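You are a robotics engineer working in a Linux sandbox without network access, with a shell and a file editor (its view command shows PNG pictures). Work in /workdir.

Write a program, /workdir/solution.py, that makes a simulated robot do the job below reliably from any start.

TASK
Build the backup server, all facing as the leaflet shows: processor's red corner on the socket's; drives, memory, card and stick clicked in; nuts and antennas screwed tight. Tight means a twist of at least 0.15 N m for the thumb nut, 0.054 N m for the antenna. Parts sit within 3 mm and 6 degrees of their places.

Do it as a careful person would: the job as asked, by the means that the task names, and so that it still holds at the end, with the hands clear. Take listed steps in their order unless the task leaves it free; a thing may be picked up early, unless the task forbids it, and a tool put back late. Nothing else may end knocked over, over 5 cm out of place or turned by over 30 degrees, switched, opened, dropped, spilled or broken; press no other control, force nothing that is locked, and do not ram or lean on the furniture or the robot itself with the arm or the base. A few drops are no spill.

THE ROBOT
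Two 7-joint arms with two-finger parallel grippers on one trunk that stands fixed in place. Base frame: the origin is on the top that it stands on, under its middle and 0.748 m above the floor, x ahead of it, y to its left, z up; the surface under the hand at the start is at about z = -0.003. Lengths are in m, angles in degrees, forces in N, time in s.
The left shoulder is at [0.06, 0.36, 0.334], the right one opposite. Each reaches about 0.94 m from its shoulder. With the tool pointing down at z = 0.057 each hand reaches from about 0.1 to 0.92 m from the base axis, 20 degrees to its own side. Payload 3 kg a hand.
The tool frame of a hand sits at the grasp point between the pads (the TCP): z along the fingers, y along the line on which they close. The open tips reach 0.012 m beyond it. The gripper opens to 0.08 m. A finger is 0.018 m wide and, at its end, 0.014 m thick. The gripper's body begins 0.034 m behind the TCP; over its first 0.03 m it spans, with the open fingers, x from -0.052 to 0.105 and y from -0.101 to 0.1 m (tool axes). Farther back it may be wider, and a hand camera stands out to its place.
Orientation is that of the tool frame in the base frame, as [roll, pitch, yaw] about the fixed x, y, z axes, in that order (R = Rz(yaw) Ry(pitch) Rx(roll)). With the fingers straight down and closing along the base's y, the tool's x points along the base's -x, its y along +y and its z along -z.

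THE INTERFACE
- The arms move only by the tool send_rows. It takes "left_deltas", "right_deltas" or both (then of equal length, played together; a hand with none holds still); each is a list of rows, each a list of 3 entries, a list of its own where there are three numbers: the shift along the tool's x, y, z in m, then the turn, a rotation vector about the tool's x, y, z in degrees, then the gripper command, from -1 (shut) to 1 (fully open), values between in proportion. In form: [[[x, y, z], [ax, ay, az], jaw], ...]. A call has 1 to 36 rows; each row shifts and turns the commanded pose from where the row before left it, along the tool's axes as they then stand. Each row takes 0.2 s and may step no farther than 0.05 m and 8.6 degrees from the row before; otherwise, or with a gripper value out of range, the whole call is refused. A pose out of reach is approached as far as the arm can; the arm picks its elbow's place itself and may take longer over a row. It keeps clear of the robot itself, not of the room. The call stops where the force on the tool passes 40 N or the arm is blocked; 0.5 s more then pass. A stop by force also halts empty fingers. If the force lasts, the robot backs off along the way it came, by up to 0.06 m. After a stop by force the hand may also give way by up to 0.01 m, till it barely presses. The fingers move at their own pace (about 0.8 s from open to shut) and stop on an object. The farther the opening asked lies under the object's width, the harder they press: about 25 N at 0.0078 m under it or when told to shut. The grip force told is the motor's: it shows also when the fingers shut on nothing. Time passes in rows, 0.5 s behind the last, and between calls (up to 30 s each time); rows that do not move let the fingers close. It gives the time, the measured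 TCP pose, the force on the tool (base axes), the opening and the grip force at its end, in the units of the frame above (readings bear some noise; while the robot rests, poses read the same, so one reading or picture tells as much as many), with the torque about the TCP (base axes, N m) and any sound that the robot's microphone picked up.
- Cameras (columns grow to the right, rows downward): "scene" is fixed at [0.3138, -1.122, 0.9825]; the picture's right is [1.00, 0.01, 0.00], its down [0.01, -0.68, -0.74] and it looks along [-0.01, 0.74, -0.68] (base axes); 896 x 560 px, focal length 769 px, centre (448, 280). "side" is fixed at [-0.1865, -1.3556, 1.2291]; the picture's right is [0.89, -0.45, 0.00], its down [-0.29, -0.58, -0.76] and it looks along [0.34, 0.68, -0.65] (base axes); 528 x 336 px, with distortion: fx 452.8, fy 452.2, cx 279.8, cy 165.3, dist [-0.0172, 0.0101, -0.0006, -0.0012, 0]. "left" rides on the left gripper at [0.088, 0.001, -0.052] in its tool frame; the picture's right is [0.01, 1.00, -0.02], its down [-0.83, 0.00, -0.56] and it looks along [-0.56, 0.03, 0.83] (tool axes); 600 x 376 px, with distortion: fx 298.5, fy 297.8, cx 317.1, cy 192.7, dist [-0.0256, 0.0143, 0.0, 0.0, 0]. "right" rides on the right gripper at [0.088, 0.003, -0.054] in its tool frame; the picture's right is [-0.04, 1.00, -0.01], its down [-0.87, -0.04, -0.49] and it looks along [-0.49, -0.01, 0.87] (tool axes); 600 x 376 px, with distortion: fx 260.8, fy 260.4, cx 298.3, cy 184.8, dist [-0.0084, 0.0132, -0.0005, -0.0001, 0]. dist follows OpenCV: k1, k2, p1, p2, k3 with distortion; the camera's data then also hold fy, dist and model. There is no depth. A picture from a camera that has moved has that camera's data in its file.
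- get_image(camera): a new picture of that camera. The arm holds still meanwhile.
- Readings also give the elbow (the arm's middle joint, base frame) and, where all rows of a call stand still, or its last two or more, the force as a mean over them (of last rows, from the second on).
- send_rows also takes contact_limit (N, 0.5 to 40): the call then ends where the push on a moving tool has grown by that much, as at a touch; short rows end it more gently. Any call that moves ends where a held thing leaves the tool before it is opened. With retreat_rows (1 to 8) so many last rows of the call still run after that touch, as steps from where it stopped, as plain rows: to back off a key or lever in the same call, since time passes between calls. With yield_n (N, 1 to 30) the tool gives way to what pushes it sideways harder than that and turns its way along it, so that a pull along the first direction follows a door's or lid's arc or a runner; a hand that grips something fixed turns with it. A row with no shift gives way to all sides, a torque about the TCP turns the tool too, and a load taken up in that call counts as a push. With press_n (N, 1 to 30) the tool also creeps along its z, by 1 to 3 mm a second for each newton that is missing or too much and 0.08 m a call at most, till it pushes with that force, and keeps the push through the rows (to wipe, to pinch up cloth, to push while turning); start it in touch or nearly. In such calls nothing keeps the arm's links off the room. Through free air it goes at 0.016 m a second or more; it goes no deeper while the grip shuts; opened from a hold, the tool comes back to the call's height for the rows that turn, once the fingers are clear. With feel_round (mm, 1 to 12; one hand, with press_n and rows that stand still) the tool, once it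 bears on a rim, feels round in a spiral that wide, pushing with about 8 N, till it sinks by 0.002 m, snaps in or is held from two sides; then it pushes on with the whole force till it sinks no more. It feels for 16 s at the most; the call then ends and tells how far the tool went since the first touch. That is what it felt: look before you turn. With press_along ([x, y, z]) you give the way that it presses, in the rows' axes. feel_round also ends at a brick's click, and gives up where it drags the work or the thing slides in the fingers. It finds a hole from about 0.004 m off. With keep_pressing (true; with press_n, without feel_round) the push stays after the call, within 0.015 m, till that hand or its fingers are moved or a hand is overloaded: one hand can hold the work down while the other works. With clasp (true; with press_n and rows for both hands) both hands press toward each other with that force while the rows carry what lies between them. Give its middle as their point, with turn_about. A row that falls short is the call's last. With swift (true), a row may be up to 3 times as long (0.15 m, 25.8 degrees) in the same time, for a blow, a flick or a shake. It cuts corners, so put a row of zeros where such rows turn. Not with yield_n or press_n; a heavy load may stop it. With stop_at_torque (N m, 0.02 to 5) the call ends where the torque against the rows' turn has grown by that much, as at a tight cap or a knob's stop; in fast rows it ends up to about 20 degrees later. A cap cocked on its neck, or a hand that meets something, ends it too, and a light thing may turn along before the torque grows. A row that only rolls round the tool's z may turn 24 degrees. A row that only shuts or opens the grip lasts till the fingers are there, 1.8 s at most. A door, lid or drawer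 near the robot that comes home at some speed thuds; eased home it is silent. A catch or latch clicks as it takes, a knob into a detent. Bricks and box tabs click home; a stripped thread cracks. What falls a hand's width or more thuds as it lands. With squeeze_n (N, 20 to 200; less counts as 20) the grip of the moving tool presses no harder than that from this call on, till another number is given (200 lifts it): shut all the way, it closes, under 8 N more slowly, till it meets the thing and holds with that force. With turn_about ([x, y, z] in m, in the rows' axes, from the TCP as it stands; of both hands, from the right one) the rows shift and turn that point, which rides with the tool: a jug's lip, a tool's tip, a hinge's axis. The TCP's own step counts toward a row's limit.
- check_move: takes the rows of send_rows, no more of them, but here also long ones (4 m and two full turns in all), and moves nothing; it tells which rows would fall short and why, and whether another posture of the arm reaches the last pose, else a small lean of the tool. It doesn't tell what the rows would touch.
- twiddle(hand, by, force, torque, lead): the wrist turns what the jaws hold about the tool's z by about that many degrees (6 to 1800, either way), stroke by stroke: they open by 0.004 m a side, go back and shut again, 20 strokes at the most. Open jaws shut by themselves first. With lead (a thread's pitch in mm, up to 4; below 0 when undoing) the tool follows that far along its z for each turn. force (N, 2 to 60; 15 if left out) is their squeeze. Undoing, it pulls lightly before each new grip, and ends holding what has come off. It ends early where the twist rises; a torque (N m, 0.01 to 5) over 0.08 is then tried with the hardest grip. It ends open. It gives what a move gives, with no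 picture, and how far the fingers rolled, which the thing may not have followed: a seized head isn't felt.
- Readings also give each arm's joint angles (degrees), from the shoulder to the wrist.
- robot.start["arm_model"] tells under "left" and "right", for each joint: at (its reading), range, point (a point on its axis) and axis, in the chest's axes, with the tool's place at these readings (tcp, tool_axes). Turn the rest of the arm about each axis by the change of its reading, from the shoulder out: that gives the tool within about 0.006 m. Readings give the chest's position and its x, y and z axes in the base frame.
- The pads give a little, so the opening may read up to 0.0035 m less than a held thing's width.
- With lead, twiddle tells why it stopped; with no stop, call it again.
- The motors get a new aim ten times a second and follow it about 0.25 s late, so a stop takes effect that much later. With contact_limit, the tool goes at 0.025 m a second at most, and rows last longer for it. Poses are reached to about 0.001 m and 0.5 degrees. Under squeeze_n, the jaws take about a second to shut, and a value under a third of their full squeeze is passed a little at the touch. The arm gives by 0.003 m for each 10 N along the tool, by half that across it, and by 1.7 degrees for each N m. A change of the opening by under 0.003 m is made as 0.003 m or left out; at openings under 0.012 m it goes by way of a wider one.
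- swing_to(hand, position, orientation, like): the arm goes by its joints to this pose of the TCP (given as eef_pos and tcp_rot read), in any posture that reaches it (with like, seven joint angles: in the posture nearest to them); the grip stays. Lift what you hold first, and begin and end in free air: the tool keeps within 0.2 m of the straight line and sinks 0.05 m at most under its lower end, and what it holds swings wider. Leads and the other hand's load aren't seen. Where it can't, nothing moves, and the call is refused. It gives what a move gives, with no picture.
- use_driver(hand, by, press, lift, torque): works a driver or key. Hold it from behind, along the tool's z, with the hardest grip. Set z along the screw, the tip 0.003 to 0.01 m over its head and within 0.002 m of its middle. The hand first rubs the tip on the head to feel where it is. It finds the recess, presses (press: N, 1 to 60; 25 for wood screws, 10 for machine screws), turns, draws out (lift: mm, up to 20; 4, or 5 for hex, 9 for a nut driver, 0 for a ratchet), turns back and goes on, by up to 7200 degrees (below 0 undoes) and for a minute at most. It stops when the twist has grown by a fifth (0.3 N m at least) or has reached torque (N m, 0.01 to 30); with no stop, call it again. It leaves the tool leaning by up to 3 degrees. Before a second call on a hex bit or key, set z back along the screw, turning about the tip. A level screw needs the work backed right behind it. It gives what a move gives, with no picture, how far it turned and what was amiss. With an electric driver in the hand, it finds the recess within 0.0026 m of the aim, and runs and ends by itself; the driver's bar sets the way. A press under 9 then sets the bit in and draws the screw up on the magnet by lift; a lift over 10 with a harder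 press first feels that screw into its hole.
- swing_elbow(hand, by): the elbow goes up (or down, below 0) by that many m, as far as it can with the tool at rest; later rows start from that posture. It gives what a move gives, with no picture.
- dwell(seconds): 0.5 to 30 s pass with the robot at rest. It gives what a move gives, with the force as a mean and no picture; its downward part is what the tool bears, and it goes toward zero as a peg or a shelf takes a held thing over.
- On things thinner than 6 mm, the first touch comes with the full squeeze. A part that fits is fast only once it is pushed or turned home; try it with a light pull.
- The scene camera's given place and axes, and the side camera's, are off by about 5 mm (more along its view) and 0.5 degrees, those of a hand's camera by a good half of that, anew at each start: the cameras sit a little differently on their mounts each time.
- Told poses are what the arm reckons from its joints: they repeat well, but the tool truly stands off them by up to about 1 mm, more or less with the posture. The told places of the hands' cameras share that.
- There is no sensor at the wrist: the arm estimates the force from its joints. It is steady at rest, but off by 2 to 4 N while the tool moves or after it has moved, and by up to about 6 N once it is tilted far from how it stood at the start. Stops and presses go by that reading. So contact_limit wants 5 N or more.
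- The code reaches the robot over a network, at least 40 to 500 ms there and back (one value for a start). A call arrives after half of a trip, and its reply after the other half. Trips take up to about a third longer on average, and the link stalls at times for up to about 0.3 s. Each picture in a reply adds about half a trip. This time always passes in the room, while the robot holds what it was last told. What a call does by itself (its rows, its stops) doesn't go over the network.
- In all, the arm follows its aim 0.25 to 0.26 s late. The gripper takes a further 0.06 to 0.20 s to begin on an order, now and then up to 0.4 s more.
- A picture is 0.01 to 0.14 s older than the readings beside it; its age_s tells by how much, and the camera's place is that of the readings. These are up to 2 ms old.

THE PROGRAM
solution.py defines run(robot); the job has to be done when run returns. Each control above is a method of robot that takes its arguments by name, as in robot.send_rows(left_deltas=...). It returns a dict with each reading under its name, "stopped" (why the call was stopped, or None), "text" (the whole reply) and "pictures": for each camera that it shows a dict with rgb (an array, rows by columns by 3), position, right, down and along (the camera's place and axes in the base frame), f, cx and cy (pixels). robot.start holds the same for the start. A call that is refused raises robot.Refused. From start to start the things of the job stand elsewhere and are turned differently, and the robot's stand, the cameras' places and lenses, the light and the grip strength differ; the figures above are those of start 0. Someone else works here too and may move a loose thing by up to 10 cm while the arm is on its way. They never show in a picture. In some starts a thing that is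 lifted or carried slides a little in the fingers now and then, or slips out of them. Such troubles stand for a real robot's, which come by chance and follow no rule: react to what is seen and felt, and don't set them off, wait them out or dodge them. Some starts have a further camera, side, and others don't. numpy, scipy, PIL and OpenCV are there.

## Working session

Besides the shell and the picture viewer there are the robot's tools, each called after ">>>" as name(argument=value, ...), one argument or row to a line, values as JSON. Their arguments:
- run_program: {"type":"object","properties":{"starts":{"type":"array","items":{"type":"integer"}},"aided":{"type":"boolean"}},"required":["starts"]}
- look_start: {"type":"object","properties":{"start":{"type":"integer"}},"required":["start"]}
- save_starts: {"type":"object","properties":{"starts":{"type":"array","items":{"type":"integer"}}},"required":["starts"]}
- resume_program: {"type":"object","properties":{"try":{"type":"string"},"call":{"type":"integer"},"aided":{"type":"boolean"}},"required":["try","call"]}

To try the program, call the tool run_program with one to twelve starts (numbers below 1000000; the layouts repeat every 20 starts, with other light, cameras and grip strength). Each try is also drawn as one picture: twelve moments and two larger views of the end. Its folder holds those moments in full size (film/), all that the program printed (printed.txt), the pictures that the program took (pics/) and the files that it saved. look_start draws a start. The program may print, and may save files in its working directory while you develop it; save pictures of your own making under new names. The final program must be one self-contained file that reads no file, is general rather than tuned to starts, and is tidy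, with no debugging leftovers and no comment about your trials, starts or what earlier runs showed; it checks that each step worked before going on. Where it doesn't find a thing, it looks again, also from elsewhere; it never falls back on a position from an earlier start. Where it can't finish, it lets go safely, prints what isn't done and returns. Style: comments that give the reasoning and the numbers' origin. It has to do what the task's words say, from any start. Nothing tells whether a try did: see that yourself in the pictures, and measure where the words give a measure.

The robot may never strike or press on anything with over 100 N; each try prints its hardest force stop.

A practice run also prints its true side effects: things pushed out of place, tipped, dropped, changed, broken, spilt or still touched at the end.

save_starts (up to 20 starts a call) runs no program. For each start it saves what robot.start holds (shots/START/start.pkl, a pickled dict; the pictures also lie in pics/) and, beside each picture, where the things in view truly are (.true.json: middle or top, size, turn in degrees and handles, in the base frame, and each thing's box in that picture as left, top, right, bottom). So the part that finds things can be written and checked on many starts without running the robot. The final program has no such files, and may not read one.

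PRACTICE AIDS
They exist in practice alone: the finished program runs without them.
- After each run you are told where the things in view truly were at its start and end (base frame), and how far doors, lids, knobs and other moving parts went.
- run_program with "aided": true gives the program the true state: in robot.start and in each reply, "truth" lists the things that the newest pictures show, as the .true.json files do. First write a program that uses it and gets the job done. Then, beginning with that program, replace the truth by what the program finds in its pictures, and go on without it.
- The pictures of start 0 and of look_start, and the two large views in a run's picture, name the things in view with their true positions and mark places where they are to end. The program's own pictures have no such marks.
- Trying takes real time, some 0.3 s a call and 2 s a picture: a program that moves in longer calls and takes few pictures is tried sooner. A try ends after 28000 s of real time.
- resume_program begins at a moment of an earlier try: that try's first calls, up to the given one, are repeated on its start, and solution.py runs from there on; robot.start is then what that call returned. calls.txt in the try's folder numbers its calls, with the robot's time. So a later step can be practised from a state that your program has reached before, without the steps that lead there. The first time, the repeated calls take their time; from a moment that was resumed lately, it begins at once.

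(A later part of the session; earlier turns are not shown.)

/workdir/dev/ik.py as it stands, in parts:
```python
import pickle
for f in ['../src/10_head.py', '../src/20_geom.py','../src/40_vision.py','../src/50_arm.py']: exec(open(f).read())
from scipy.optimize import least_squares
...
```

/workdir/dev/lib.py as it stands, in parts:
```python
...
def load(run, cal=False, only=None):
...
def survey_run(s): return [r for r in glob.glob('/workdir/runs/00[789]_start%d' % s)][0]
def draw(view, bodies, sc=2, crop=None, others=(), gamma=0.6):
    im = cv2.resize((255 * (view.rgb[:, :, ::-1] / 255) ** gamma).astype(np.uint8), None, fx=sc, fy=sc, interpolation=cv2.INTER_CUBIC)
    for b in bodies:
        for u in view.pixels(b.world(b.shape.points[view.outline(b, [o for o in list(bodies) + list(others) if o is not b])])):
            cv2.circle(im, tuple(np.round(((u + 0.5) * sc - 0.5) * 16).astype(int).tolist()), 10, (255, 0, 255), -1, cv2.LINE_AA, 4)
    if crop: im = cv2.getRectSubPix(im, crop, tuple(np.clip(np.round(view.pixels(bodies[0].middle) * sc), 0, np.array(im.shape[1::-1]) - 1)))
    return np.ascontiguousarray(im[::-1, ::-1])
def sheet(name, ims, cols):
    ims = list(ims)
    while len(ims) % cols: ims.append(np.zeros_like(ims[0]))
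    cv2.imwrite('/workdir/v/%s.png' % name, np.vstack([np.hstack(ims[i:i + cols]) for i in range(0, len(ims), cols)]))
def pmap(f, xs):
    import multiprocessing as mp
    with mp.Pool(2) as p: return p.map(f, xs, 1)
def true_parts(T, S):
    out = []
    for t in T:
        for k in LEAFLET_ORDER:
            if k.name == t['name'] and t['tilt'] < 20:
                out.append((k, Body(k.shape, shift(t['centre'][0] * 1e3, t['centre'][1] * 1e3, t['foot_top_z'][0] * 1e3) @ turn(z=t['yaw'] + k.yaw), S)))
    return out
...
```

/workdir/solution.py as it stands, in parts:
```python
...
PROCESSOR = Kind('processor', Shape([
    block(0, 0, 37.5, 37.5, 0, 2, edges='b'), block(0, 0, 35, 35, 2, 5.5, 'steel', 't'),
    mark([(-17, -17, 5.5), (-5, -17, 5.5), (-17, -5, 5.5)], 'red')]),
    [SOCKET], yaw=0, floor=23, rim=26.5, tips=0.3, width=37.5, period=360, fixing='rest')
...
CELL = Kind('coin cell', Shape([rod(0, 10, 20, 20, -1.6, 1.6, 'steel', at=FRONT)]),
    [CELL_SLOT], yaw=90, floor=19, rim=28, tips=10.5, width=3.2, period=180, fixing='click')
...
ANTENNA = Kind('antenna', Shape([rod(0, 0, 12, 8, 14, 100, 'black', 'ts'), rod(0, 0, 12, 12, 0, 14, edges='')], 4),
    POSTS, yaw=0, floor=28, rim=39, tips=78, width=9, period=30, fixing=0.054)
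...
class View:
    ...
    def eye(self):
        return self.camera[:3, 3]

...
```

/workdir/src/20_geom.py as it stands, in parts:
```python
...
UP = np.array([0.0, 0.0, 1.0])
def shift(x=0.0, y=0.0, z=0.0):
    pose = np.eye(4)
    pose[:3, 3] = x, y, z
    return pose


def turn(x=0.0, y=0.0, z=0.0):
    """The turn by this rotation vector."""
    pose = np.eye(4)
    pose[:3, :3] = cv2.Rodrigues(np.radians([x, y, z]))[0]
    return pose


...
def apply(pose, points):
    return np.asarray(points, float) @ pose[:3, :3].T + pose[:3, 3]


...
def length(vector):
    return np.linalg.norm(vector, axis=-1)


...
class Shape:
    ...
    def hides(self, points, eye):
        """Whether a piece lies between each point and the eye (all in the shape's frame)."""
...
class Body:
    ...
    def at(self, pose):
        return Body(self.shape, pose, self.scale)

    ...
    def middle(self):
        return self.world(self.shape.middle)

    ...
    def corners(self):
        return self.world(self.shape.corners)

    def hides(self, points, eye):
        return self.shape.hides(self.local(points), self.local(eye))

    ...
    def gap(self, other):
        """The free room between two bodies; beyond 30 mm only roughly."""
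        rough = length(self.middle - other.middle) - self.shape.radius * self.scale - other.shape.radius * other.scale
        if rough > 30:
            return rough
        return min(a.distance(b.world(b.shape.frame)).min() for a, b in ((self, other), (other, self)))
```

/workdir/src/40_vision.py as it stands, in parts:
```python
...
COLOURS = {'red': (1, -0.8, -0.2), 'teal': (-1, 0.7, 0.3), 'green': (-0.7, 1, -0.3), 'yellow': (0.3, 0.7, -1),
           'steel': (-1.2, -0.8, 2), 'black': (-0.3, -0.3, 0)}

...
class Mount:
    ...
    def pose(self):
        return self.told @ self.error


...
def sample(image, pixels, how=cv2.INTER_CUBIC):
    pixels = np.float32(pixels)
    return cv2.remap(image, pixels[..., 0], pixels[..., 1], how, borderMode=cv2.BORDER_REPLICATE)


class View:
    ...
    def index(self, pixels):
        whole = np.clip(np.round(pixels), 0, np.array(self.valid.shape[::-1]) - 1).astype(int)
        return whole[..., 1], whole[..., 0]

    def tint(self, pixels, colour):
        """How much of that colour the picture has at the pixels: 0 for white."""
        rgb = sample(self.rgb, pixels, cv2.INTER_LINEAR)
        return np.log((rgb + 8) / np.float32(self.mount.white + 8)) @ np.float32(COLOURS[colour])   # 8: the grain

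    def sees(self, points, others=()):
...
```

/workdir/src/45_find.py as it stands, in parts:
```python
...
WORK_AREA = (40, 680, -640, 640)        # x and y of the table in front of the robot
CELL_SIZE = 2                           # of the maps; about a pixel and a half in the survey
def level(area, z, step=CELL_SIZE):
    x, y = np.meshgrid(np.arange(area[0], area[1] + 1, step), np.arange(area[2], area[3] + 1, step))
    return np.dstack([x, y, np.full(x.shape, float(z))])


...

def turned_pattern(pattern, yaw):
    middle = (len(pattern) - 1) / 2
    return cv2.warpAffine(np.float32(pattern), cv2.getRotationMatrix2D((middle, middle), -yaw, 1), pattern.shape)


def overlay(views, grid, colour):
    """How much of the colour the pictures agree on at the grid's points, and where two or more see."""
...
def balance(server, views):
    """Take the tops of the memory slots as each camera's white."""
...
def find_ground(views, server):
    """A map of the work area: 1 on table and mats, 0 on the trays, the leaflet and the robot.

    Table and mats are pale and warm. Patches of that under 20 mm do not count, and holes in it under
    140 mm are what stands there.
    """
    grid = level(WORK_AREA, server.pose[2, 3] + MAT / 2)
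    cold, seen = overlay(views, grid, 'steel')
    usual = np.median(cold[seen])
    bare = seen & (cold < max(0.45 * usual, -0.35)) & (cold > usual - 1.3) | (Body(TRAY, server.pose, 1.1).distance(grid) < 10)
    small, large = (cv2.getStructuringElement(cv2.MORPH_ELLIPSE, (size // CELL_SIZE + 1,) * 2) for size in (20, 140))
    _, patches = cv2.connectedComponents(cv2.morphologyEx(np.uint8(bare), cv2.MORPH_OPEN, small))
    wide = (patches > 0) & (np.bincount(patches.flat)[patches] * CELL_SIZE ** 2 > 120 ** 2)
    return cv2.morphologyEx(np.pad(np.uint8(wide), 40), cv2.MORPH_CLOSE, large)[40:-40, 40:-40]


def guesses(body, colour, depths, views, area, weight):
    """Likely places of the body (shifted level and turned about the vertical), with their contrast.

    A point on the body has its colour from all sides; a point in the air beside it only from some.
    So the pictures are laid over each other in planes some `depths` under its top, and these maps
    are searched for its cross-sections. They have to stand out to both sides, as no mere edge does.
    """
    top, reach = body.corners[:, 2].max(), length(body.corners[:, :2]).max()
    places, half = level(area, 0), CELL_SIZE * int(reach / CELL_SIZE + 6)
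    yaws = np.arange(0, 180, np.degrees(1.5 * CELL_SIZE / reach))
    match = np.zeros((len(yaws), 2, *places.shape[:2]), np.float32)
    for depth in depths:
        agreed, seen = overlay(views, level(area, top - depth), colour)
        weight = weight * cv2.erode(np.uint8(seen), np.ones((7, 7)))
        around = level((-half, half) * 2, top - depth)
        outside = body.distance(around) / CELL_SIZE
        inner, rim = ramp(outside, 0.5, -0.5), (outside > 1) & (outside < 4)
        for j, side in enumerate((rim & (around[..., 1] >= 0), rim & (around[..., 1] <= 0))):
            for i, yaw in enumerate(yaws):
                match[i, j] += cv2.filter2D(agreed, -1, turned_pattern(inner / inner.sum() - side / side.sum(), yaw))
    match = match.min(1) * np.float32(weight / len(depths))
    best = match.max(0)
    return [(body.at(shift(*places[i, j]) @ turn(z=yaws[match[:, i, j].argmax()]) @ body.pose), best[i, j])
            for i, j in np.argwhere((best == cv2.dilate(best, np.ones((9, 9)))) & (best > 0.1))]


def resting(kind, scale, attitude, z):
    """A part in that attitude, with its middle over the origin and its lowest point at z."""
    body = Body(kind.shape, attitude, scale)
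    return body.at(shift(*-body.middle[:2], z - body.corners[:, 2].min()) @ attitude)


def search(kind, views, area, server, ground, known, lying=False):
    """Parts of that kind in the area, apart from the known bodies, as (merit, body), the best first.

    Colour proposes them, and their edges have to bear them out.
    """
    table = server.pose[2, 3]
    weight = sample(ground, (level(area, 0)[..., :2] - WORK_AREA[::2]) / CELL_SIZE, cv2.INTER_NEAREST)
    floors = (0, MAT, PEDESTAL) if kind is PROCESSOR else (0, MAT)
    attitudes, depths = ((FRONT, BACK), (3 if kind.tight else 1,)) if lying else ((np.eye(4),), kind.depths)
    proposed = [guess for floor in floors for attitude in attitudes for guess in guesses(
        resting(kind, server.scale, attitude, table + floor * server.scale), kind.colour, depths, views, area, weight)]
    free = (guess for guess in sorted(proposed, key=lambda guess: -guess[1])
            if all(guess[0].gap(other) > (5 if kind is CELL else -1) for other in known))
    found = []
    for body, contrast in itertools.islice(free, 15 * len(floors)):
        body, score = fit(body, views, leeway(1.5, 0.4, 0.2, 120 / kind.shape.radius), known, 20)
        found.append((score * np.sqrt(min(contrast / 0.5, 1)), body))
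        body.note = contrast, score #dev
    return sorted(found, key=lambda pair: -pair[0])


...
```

```bash
cd /workdir/dev && cat > t.py <<'E'
exec(open('lib.py').read())
def one(s):
    views,mounts,T=load(survey_run(s),cal=True); B=load.server; P=true_parts(T,B.scale); balance(B,views[2:]); vs=views[2:9]+views[14:21]; W=find_ground(vs,B)
    known=[B]+[b for k,b in P if k is not CELL]; t=[b for k,b in P if k is CELL][0]; rows=[]
    for fl in (0,8):
        r=resting(CELL,B.scale,np.eye(4),B.pose[2,3]+fl*B.scale); a,_=overlay(vs,level(WORK_AREA,r.corners[:,2].max()-1.5),'steel')
        yy,xx=np.mgrid[-12:13,-12:13]; ringk=np.uint8((np.hypot(xx,yy)>5)&(np.hypot(xx,yy)<9)); mx=cv2.dilate(a,ringk)
        for b,c in guesses(r,'steel',(1.5,),vs,WORK_AREA,W):
            if all(b.gap(o)>0 for o in known):
                j,i=np.round((b.middle[:2]-WORK_AREA[::2])/2).astype(int); rows.append((c,a[i,j]-mx[i,j],a[i,j],length(b.middle-t.middle),*b.middle))
    rows=np.array(rows); tr=rows[rows[:,3].argmin()]; fa=rows[rows[:,3]>15]
    out='%d true %s rank %d rank2 %d false %s'%(s,tr[:4],(fa[:,0]>tr[0]).sum(),(fa[:,1]>tr[1]).sum(),fa[fa[:,1].argmax()])
    if s==13:
        out+=str([(b.middle.round(),round(m,2),np.array(b.note)) for m,b in search(ANTENNA,vs,WORK_AREA,B,W*0+1,[B])[:5]]); sheet('a',[draw(v,[],sc=0.8) for v in views[14:20]],3)
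    return out
if __name__=='__main__': print('\n'.join(pmap(one,range(20))))
E
python3 t.py
```

```text
0 true [ 0.55  0.63 -0.15  0.94] rank 35 rank2 0 false [  0.58   0.2    0.69 297.42 506.   230.    14.28]
1 true [ 0.33  0.39 -0.05  1.45] rank 126 rank2 0 false [   0.37    0.18   -0.6   551.05  332.   -324.      8.73]
2 true [ 0.32  0.26 -0.27  0.4 ] rank 85 rank2 0 false [  0.47   0.19   0.22 296.25 578.   316.    15.2 ]
3 true [ 0.36 -0.01 -0.61  3.19] rank 82 rank2 93 false [   0.33    0.14   -1.11  483.19  284.   -234.      0.47]
4 true [ 0.27  0.3  -0.12  1.02] rank 83 rank2 0 false [   0.24    0.08   -0.68  475.    236.   -204.     16.08]
5 true [ 0.49  0.49 -0.13  0.89] rank 87 rank2 0 false [   0.32    0.18   -0.97  507.49  340.   -296.     -1.03]
6 true [ 0.34  0.35 -0.06  1.  ] rank 122 rank2 2 false [   1.16    1.07   -0.47  955.26  186.   -640.     16.35]
7 true [ 0.7   0.79 -0.13  1.  ] rank 4 rank2 0 false [   0.44    0.52   -0.81  904.15  146.   -622.      5.02]
8 true [ 0.58  0.53 -0.14  1.44] rank 19 rank2 0 false [  0.17   0.14  -0.64 526.16 370.   640.     6.8 ]
9 true [ 0.6   0.6  -0.13  1.51] rank 23 rank2 0 false [   0.59    0.41   -0.63  542.62  306.   -232.      4.53]
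10 true [ 0.54  0.62 -0.13  0.64] rank 17 rank2 0 false [   0.4     0.21   -0.37  656.32  460.   -418.     16.8 ]
11 true [ 0.47  0.51 -0.11  0.72] rank 54 rank2 0 false [   0.37    0.16   -0.77  563.83  366.   -364.      4.14]
12 true [ 0.33  0.33 -0.19  2.02] rank 34 rank2 0 false [   0.34    0.23   -0.36 1038.26  180.   -616.      9.77]
13 true [ 0.49  0.56 -0.07  2.28] rank 22 rank2 0 false [   0.28    0.07   -0.93  575.3   440.   -384.     16.71][(array([ 517., -363.,   57.]), np.float64(0.66), array([0.64, 0.66])), (array([ 517., -363.,   50.]), np.float64(0.58), array([0.53, 0.58])), (array([579., -88.,  50.]), np.float64(0.23), array([0.27, 0.31])), (array([571., -37.,  49.]), np.float64(0.22), array([0.27, 0.29])), (array([566., -46.,  58.]), np.float64(0.19), array([0.22, 0.29]))]
14 true [ 0.46  0.51 -0.18  1.42] rank 37 rank2 0 false [  0.27   0.1   -0.65 513.99 324.   640.     8.83]
15 true [ 0.37  0.36 -0.12  3.26] rank 42 rank2 0 false [   0.17    0.08   -0.7   489.1   284.   -300.      3.16]
16 true [ 0.37  0.35 -0.32  2.03] rank 67 rank2 1 false [   0.48    0.38   -0.41  652.54  432.   -414.      8.23]
17 true [ 0.35  0.38 -0.09  2.12] rank 81 rank2 0 false [  0.47   0.16  -0.12 356.52 168.   534.     6.2 ]
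18 true [ 0.44  0.35 -0.21  2.  ] rank 40 rank2 0 false [   0.46    0.19   -0.36  667.85  480.   -420.      8.78]
19 true [ 0.42  0.42 -0.09  1.01] rank 48 rank2 0 false [   0.29    0.18   -0.31  666.91  508.   -438.     12.92]
```

View /workdir/v/a.png

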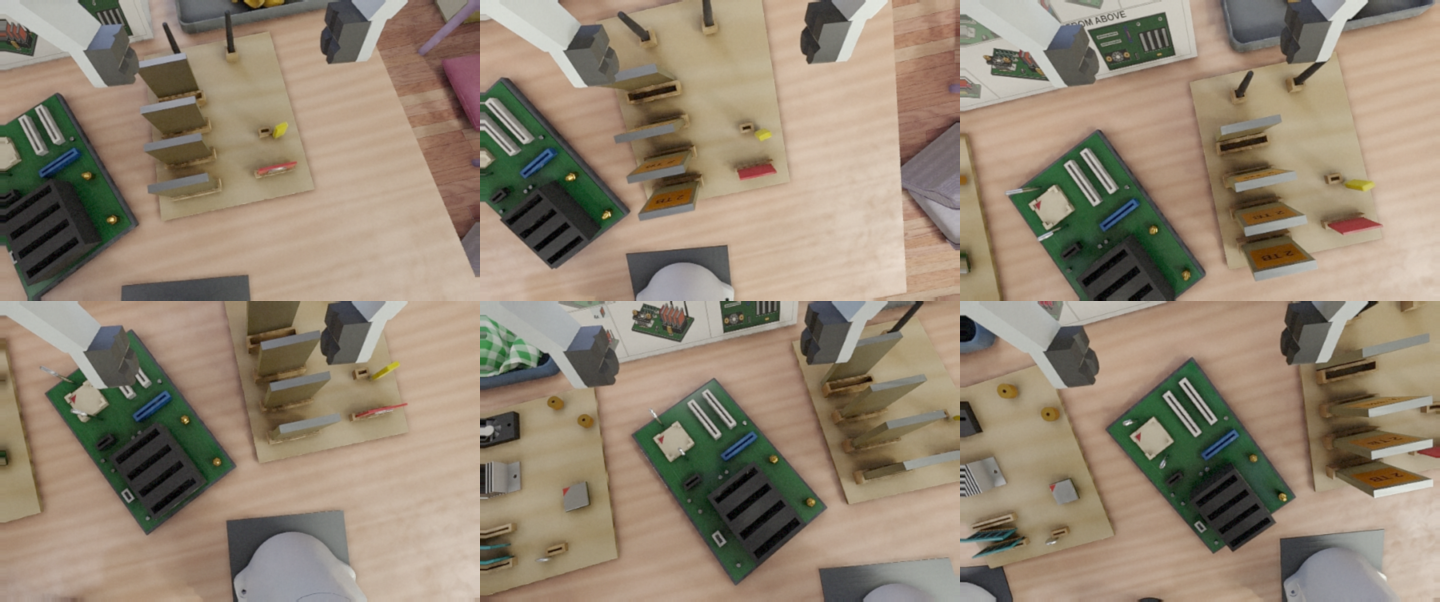

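```bash
cd /workdir && python3 - <<'E'
p='src/45_find.py'; s=open(p).read()
a=s.index("    best = match.max(0)"); b=s.index("def resting")
s=s[:a]+'''    best, found = match.max(0), []
    for i, j in np.argwhere((best == cv2.dilate(best, np.ones((9, 9)))) & (best > 0.15)):
        pose = shift(*places[i, j]) @ turn(z=yaws[match[:, i, j].argmax()])
        on, off = (read_map(agreed, area, apply(pose, around[None, zone]))
                   for zone in (inner > 0.9 * inner.max(), (outside > 2.5) & (outside < 5.5)))
        contrast = min(best[i, j], on.mean() - np.percentile(off, 88))
        if contrast > 0.08:
            found.append((body.at(pose @ body.pose), contrast))
    return found


'''+s[b:]
s=s.replace('''def turned_pattern''','''def read_map(values, area, points):
    return sample(values, (points[..., :2] - area[::2]) / CELL_SIZE, cv2.INTER_LINEAR)


def turned_pattern''')
s=s.replace("sample(ground, (level(area, 0)[..., :2] - WORK_AREA[::2]) / CELL_SIZE, cv2.INTER_NEAREST)","read_map(ground, WORK_AREA, level(area, 0))")
s=s.replace('''    free = (guess for guess in sorted(proposed, key=lambda guess: -guess[1])
            if all(guess[0].gap(other) > (5 if kind is CELL else -1) for other in known))''','''    free = (guess for guess in sorted(proposed, key=lambda guess: -guess[1]) if stands_free(guess[0], known))''')
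s=s.replace('''def search(''','''def stands_free(body, others):
    """Whether the body is neither in nor under any of the others."""
    return not any(body.gap(other) < -1 or other.hides(body.middle[None], 1e4 * UP)[0] for other in others)


def search(''')
s=s.replace("15 * len(floors)","(4 + 2 * len(kind.places)) * len(floors)").replace("min(contrast / 0.5, 1)","min(contrast / 0.3, 1)")
open(p,'w').write(s)
E
cd dev; time python3 t_find.py | grep -v "front\|back"
```

```text
0 21
    memory module [8.6 0.8] [0.62 0.45] at [194. 255.  13.] lean 0 
2 21
    processor [ 8.7 11.2] [0.28 0.32] at [336. 235.  10.] lean 0 [0.01, 0.01, 0.03, 0.24]
3 22
    coin cell [355.4  75.6] [0.23 0.24] at [338. 581.   8.] lean 0 
6 21
    processor [  2.5 130.5] [0.43 0.26] at [310. 270.  18.] lean 0 [0.04, 0.14, 0.18, 0.1]
    coin cell [ 3.5 23.8] [0.28 0.36] at [239. 314.  16.] lean 0 
13 21
    antenna [562.9   0. ] [0.24 0.22] at [527. 199.  50.] lean 0 
    coin cell [92.9 10.8] [0.54 0.59] at [202. 234.   8.] lean 0 
16 22
    coin cell [555.2  10.7] [0.33 0.4 ] at [ 323. -332.    1.] lean 0 
17 21
    memory module [4.  0.4] [0.47 0.52] at [280. 249.  19.] lean 0 
19 24
    processor [  3.3 131.5] [0.51 0.28] at [324. 145.  15.] lean 0 [0.02, 0.15, 0.21, 0.09]
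    thumb nut [57.7  0. ] [0.62 0.49] at [546. 149.   6.] lean 90 
antenna [0.2  0.58 0.64 0.72 0.77]
antenna next [0.12 0.15 0.21 0.27 0.28]
boot stick [0.44 0.49 0.55 0.65 0.67]
boot stick next [0.1  0.15 0.17 0.25 0.28]
coin cell [0.21 0.4  0.51 0.59 0.65]
coin cell next [0.18 0.22 0.33 0.39 0.56]
cooling fan [0.62 0.64 0.7  0.78 0.8 ]
cooling fan next [0.12 0.15 0.18 0.27 0.32]
hard drive [0.4  0.5  0.58 0.68 0.75]
hard drive next [0.15 0.17 0.2  0.28 0.38]
heat sink [0.66 0.69 0.75 0.8  0.81]
heat sink next [0.06 0.06 0.12 0.18 0.19]
memory module [0.45 0.52 0.6  0.71 0.75]
memory module next [0.13 0.16 0.19 0.26 0.27]
network card [0.34 0.4  0.46 0.53 0.59]
network card next [0.11 0.13 0.16 0.2  0.22]
processor [0.26 0.3  0.57 0.66 0.67]
processor next [0.17 0.22 0.29 0.4  0.49]
thumb nut [0.49 0.56 0.63 0.69 0.72]
thumb nut next [0.08 0.09 0.15 0.24 0.24]
real	3m42.954s
user	7m1.125s
sys	0m14.084s
```

```bash
cd /workdir && python3 - <<'E'
p='src/45_find.py'; s=open(p).read()
s=s.replace("cold, seen = overlay(views, grid, 'steel')\n    usual = np.median(cold[seen])","warm, seen = overlay(views, grid, 'warm')\n    usual = np.median(warm[seen])").replace("(cold < max(0.45 * usual, -0.35)) & (cold > usual - 1.3)","(warm > min(0.35 * usual, 0.25)) & (warm < usual + 1.3)")
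open(p,'w').write(s)
p='src/40_vision.py'; s=open(p).read()
s=s.replace("'steel': (-1.2, -0.8, 2),","'steel': (-1.2, -0.8, 2), 'warm': (1.2, 0.8, -2),")
s=s.replace('''        rgb = sample(self.rgb, pixels, cv2.INTER_LINEAR)
        return np.log((rgb + 8) / np.float32(self.mount.white + 8)) @ np.float32(COLOURS[colour])   # 8: the grain
''','''        rgb = sample(self.rgb, pixels, cv2.INTER_LINEAR) + 8        # keeps the grain out of the dark
        return np.maximum(np.log(rgb / np.float32(self.mount.white + 8)) @ np.float32(COLOURS[colour]), -1)
''')
open(p,'w').write(s)
E
cd dev; cat > t.py <<'E'
exec(open('lib.py').read())
def one(s):
    views,mounts,T=load(survey_run(s),cal=True); B=load.server; P=true_parts(T,B.scale); balance(B,views[2:]); vs=views[2:9]+views[14:21]; W=find_ground(vs,B); out=[];ims=[]
    for K in (PROCESSOR,CELL):
        known=[B]+[b for k,b in P if k is not K]; t=[b for k,b in P if k is K][0]
        F=search(K,vs,WORK_AREA,B,W,known)
        if length(F[0][1].middle-t.middle)>3 or F[0][0]<.42:
            out.append(str((s,K.name,t.middle,[(b.middle.round(),np.array(b.note)) for m,b in F[:3]])))
            for b in (t,F[0][1]): ims+=[draw(v,[b],sc=3,crop=(180,130)) for v in views[2:9]]
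    return out,ims
if __name__=='__main__':
    R=pmap(one,range(20)); print('\n'.join(sum((r[0] for r in R),[]))); sheet('a',sum((r[1] for r in R),[]),7)
E
python3 t.py
```

```text
(0, 'coin cell', array([216.  , 164.  ,  15.22]), [(array([193., 247.,  14.]), array([0.75, 0.55])), (array([190., 280.,  14.]), array([0.88, 0.51])), (array([191., 264.,  14.]), array([0.78, 0.5 ]))])
(6, 'coin cell', array([235.  , 314.  ,  16.27]), [(array([ 203., -228.,    8.]), array([0.24, 0.41])), (array([239., 314.,  16.]), array([0.28, 0.36])), (array([ 200., -179.,   16.]), array([0.26, 0.37]))])
(13, 'coin cell', array([207.  , 142.  ,  16.24]), [(array([198., 258.,   9.]), array([0.71, 0.58])), (array([202., 234.,   8.]), array([0.54, 0.57])), (array([207., 142.,  17.]), array([0.49, 0.53]))])
```

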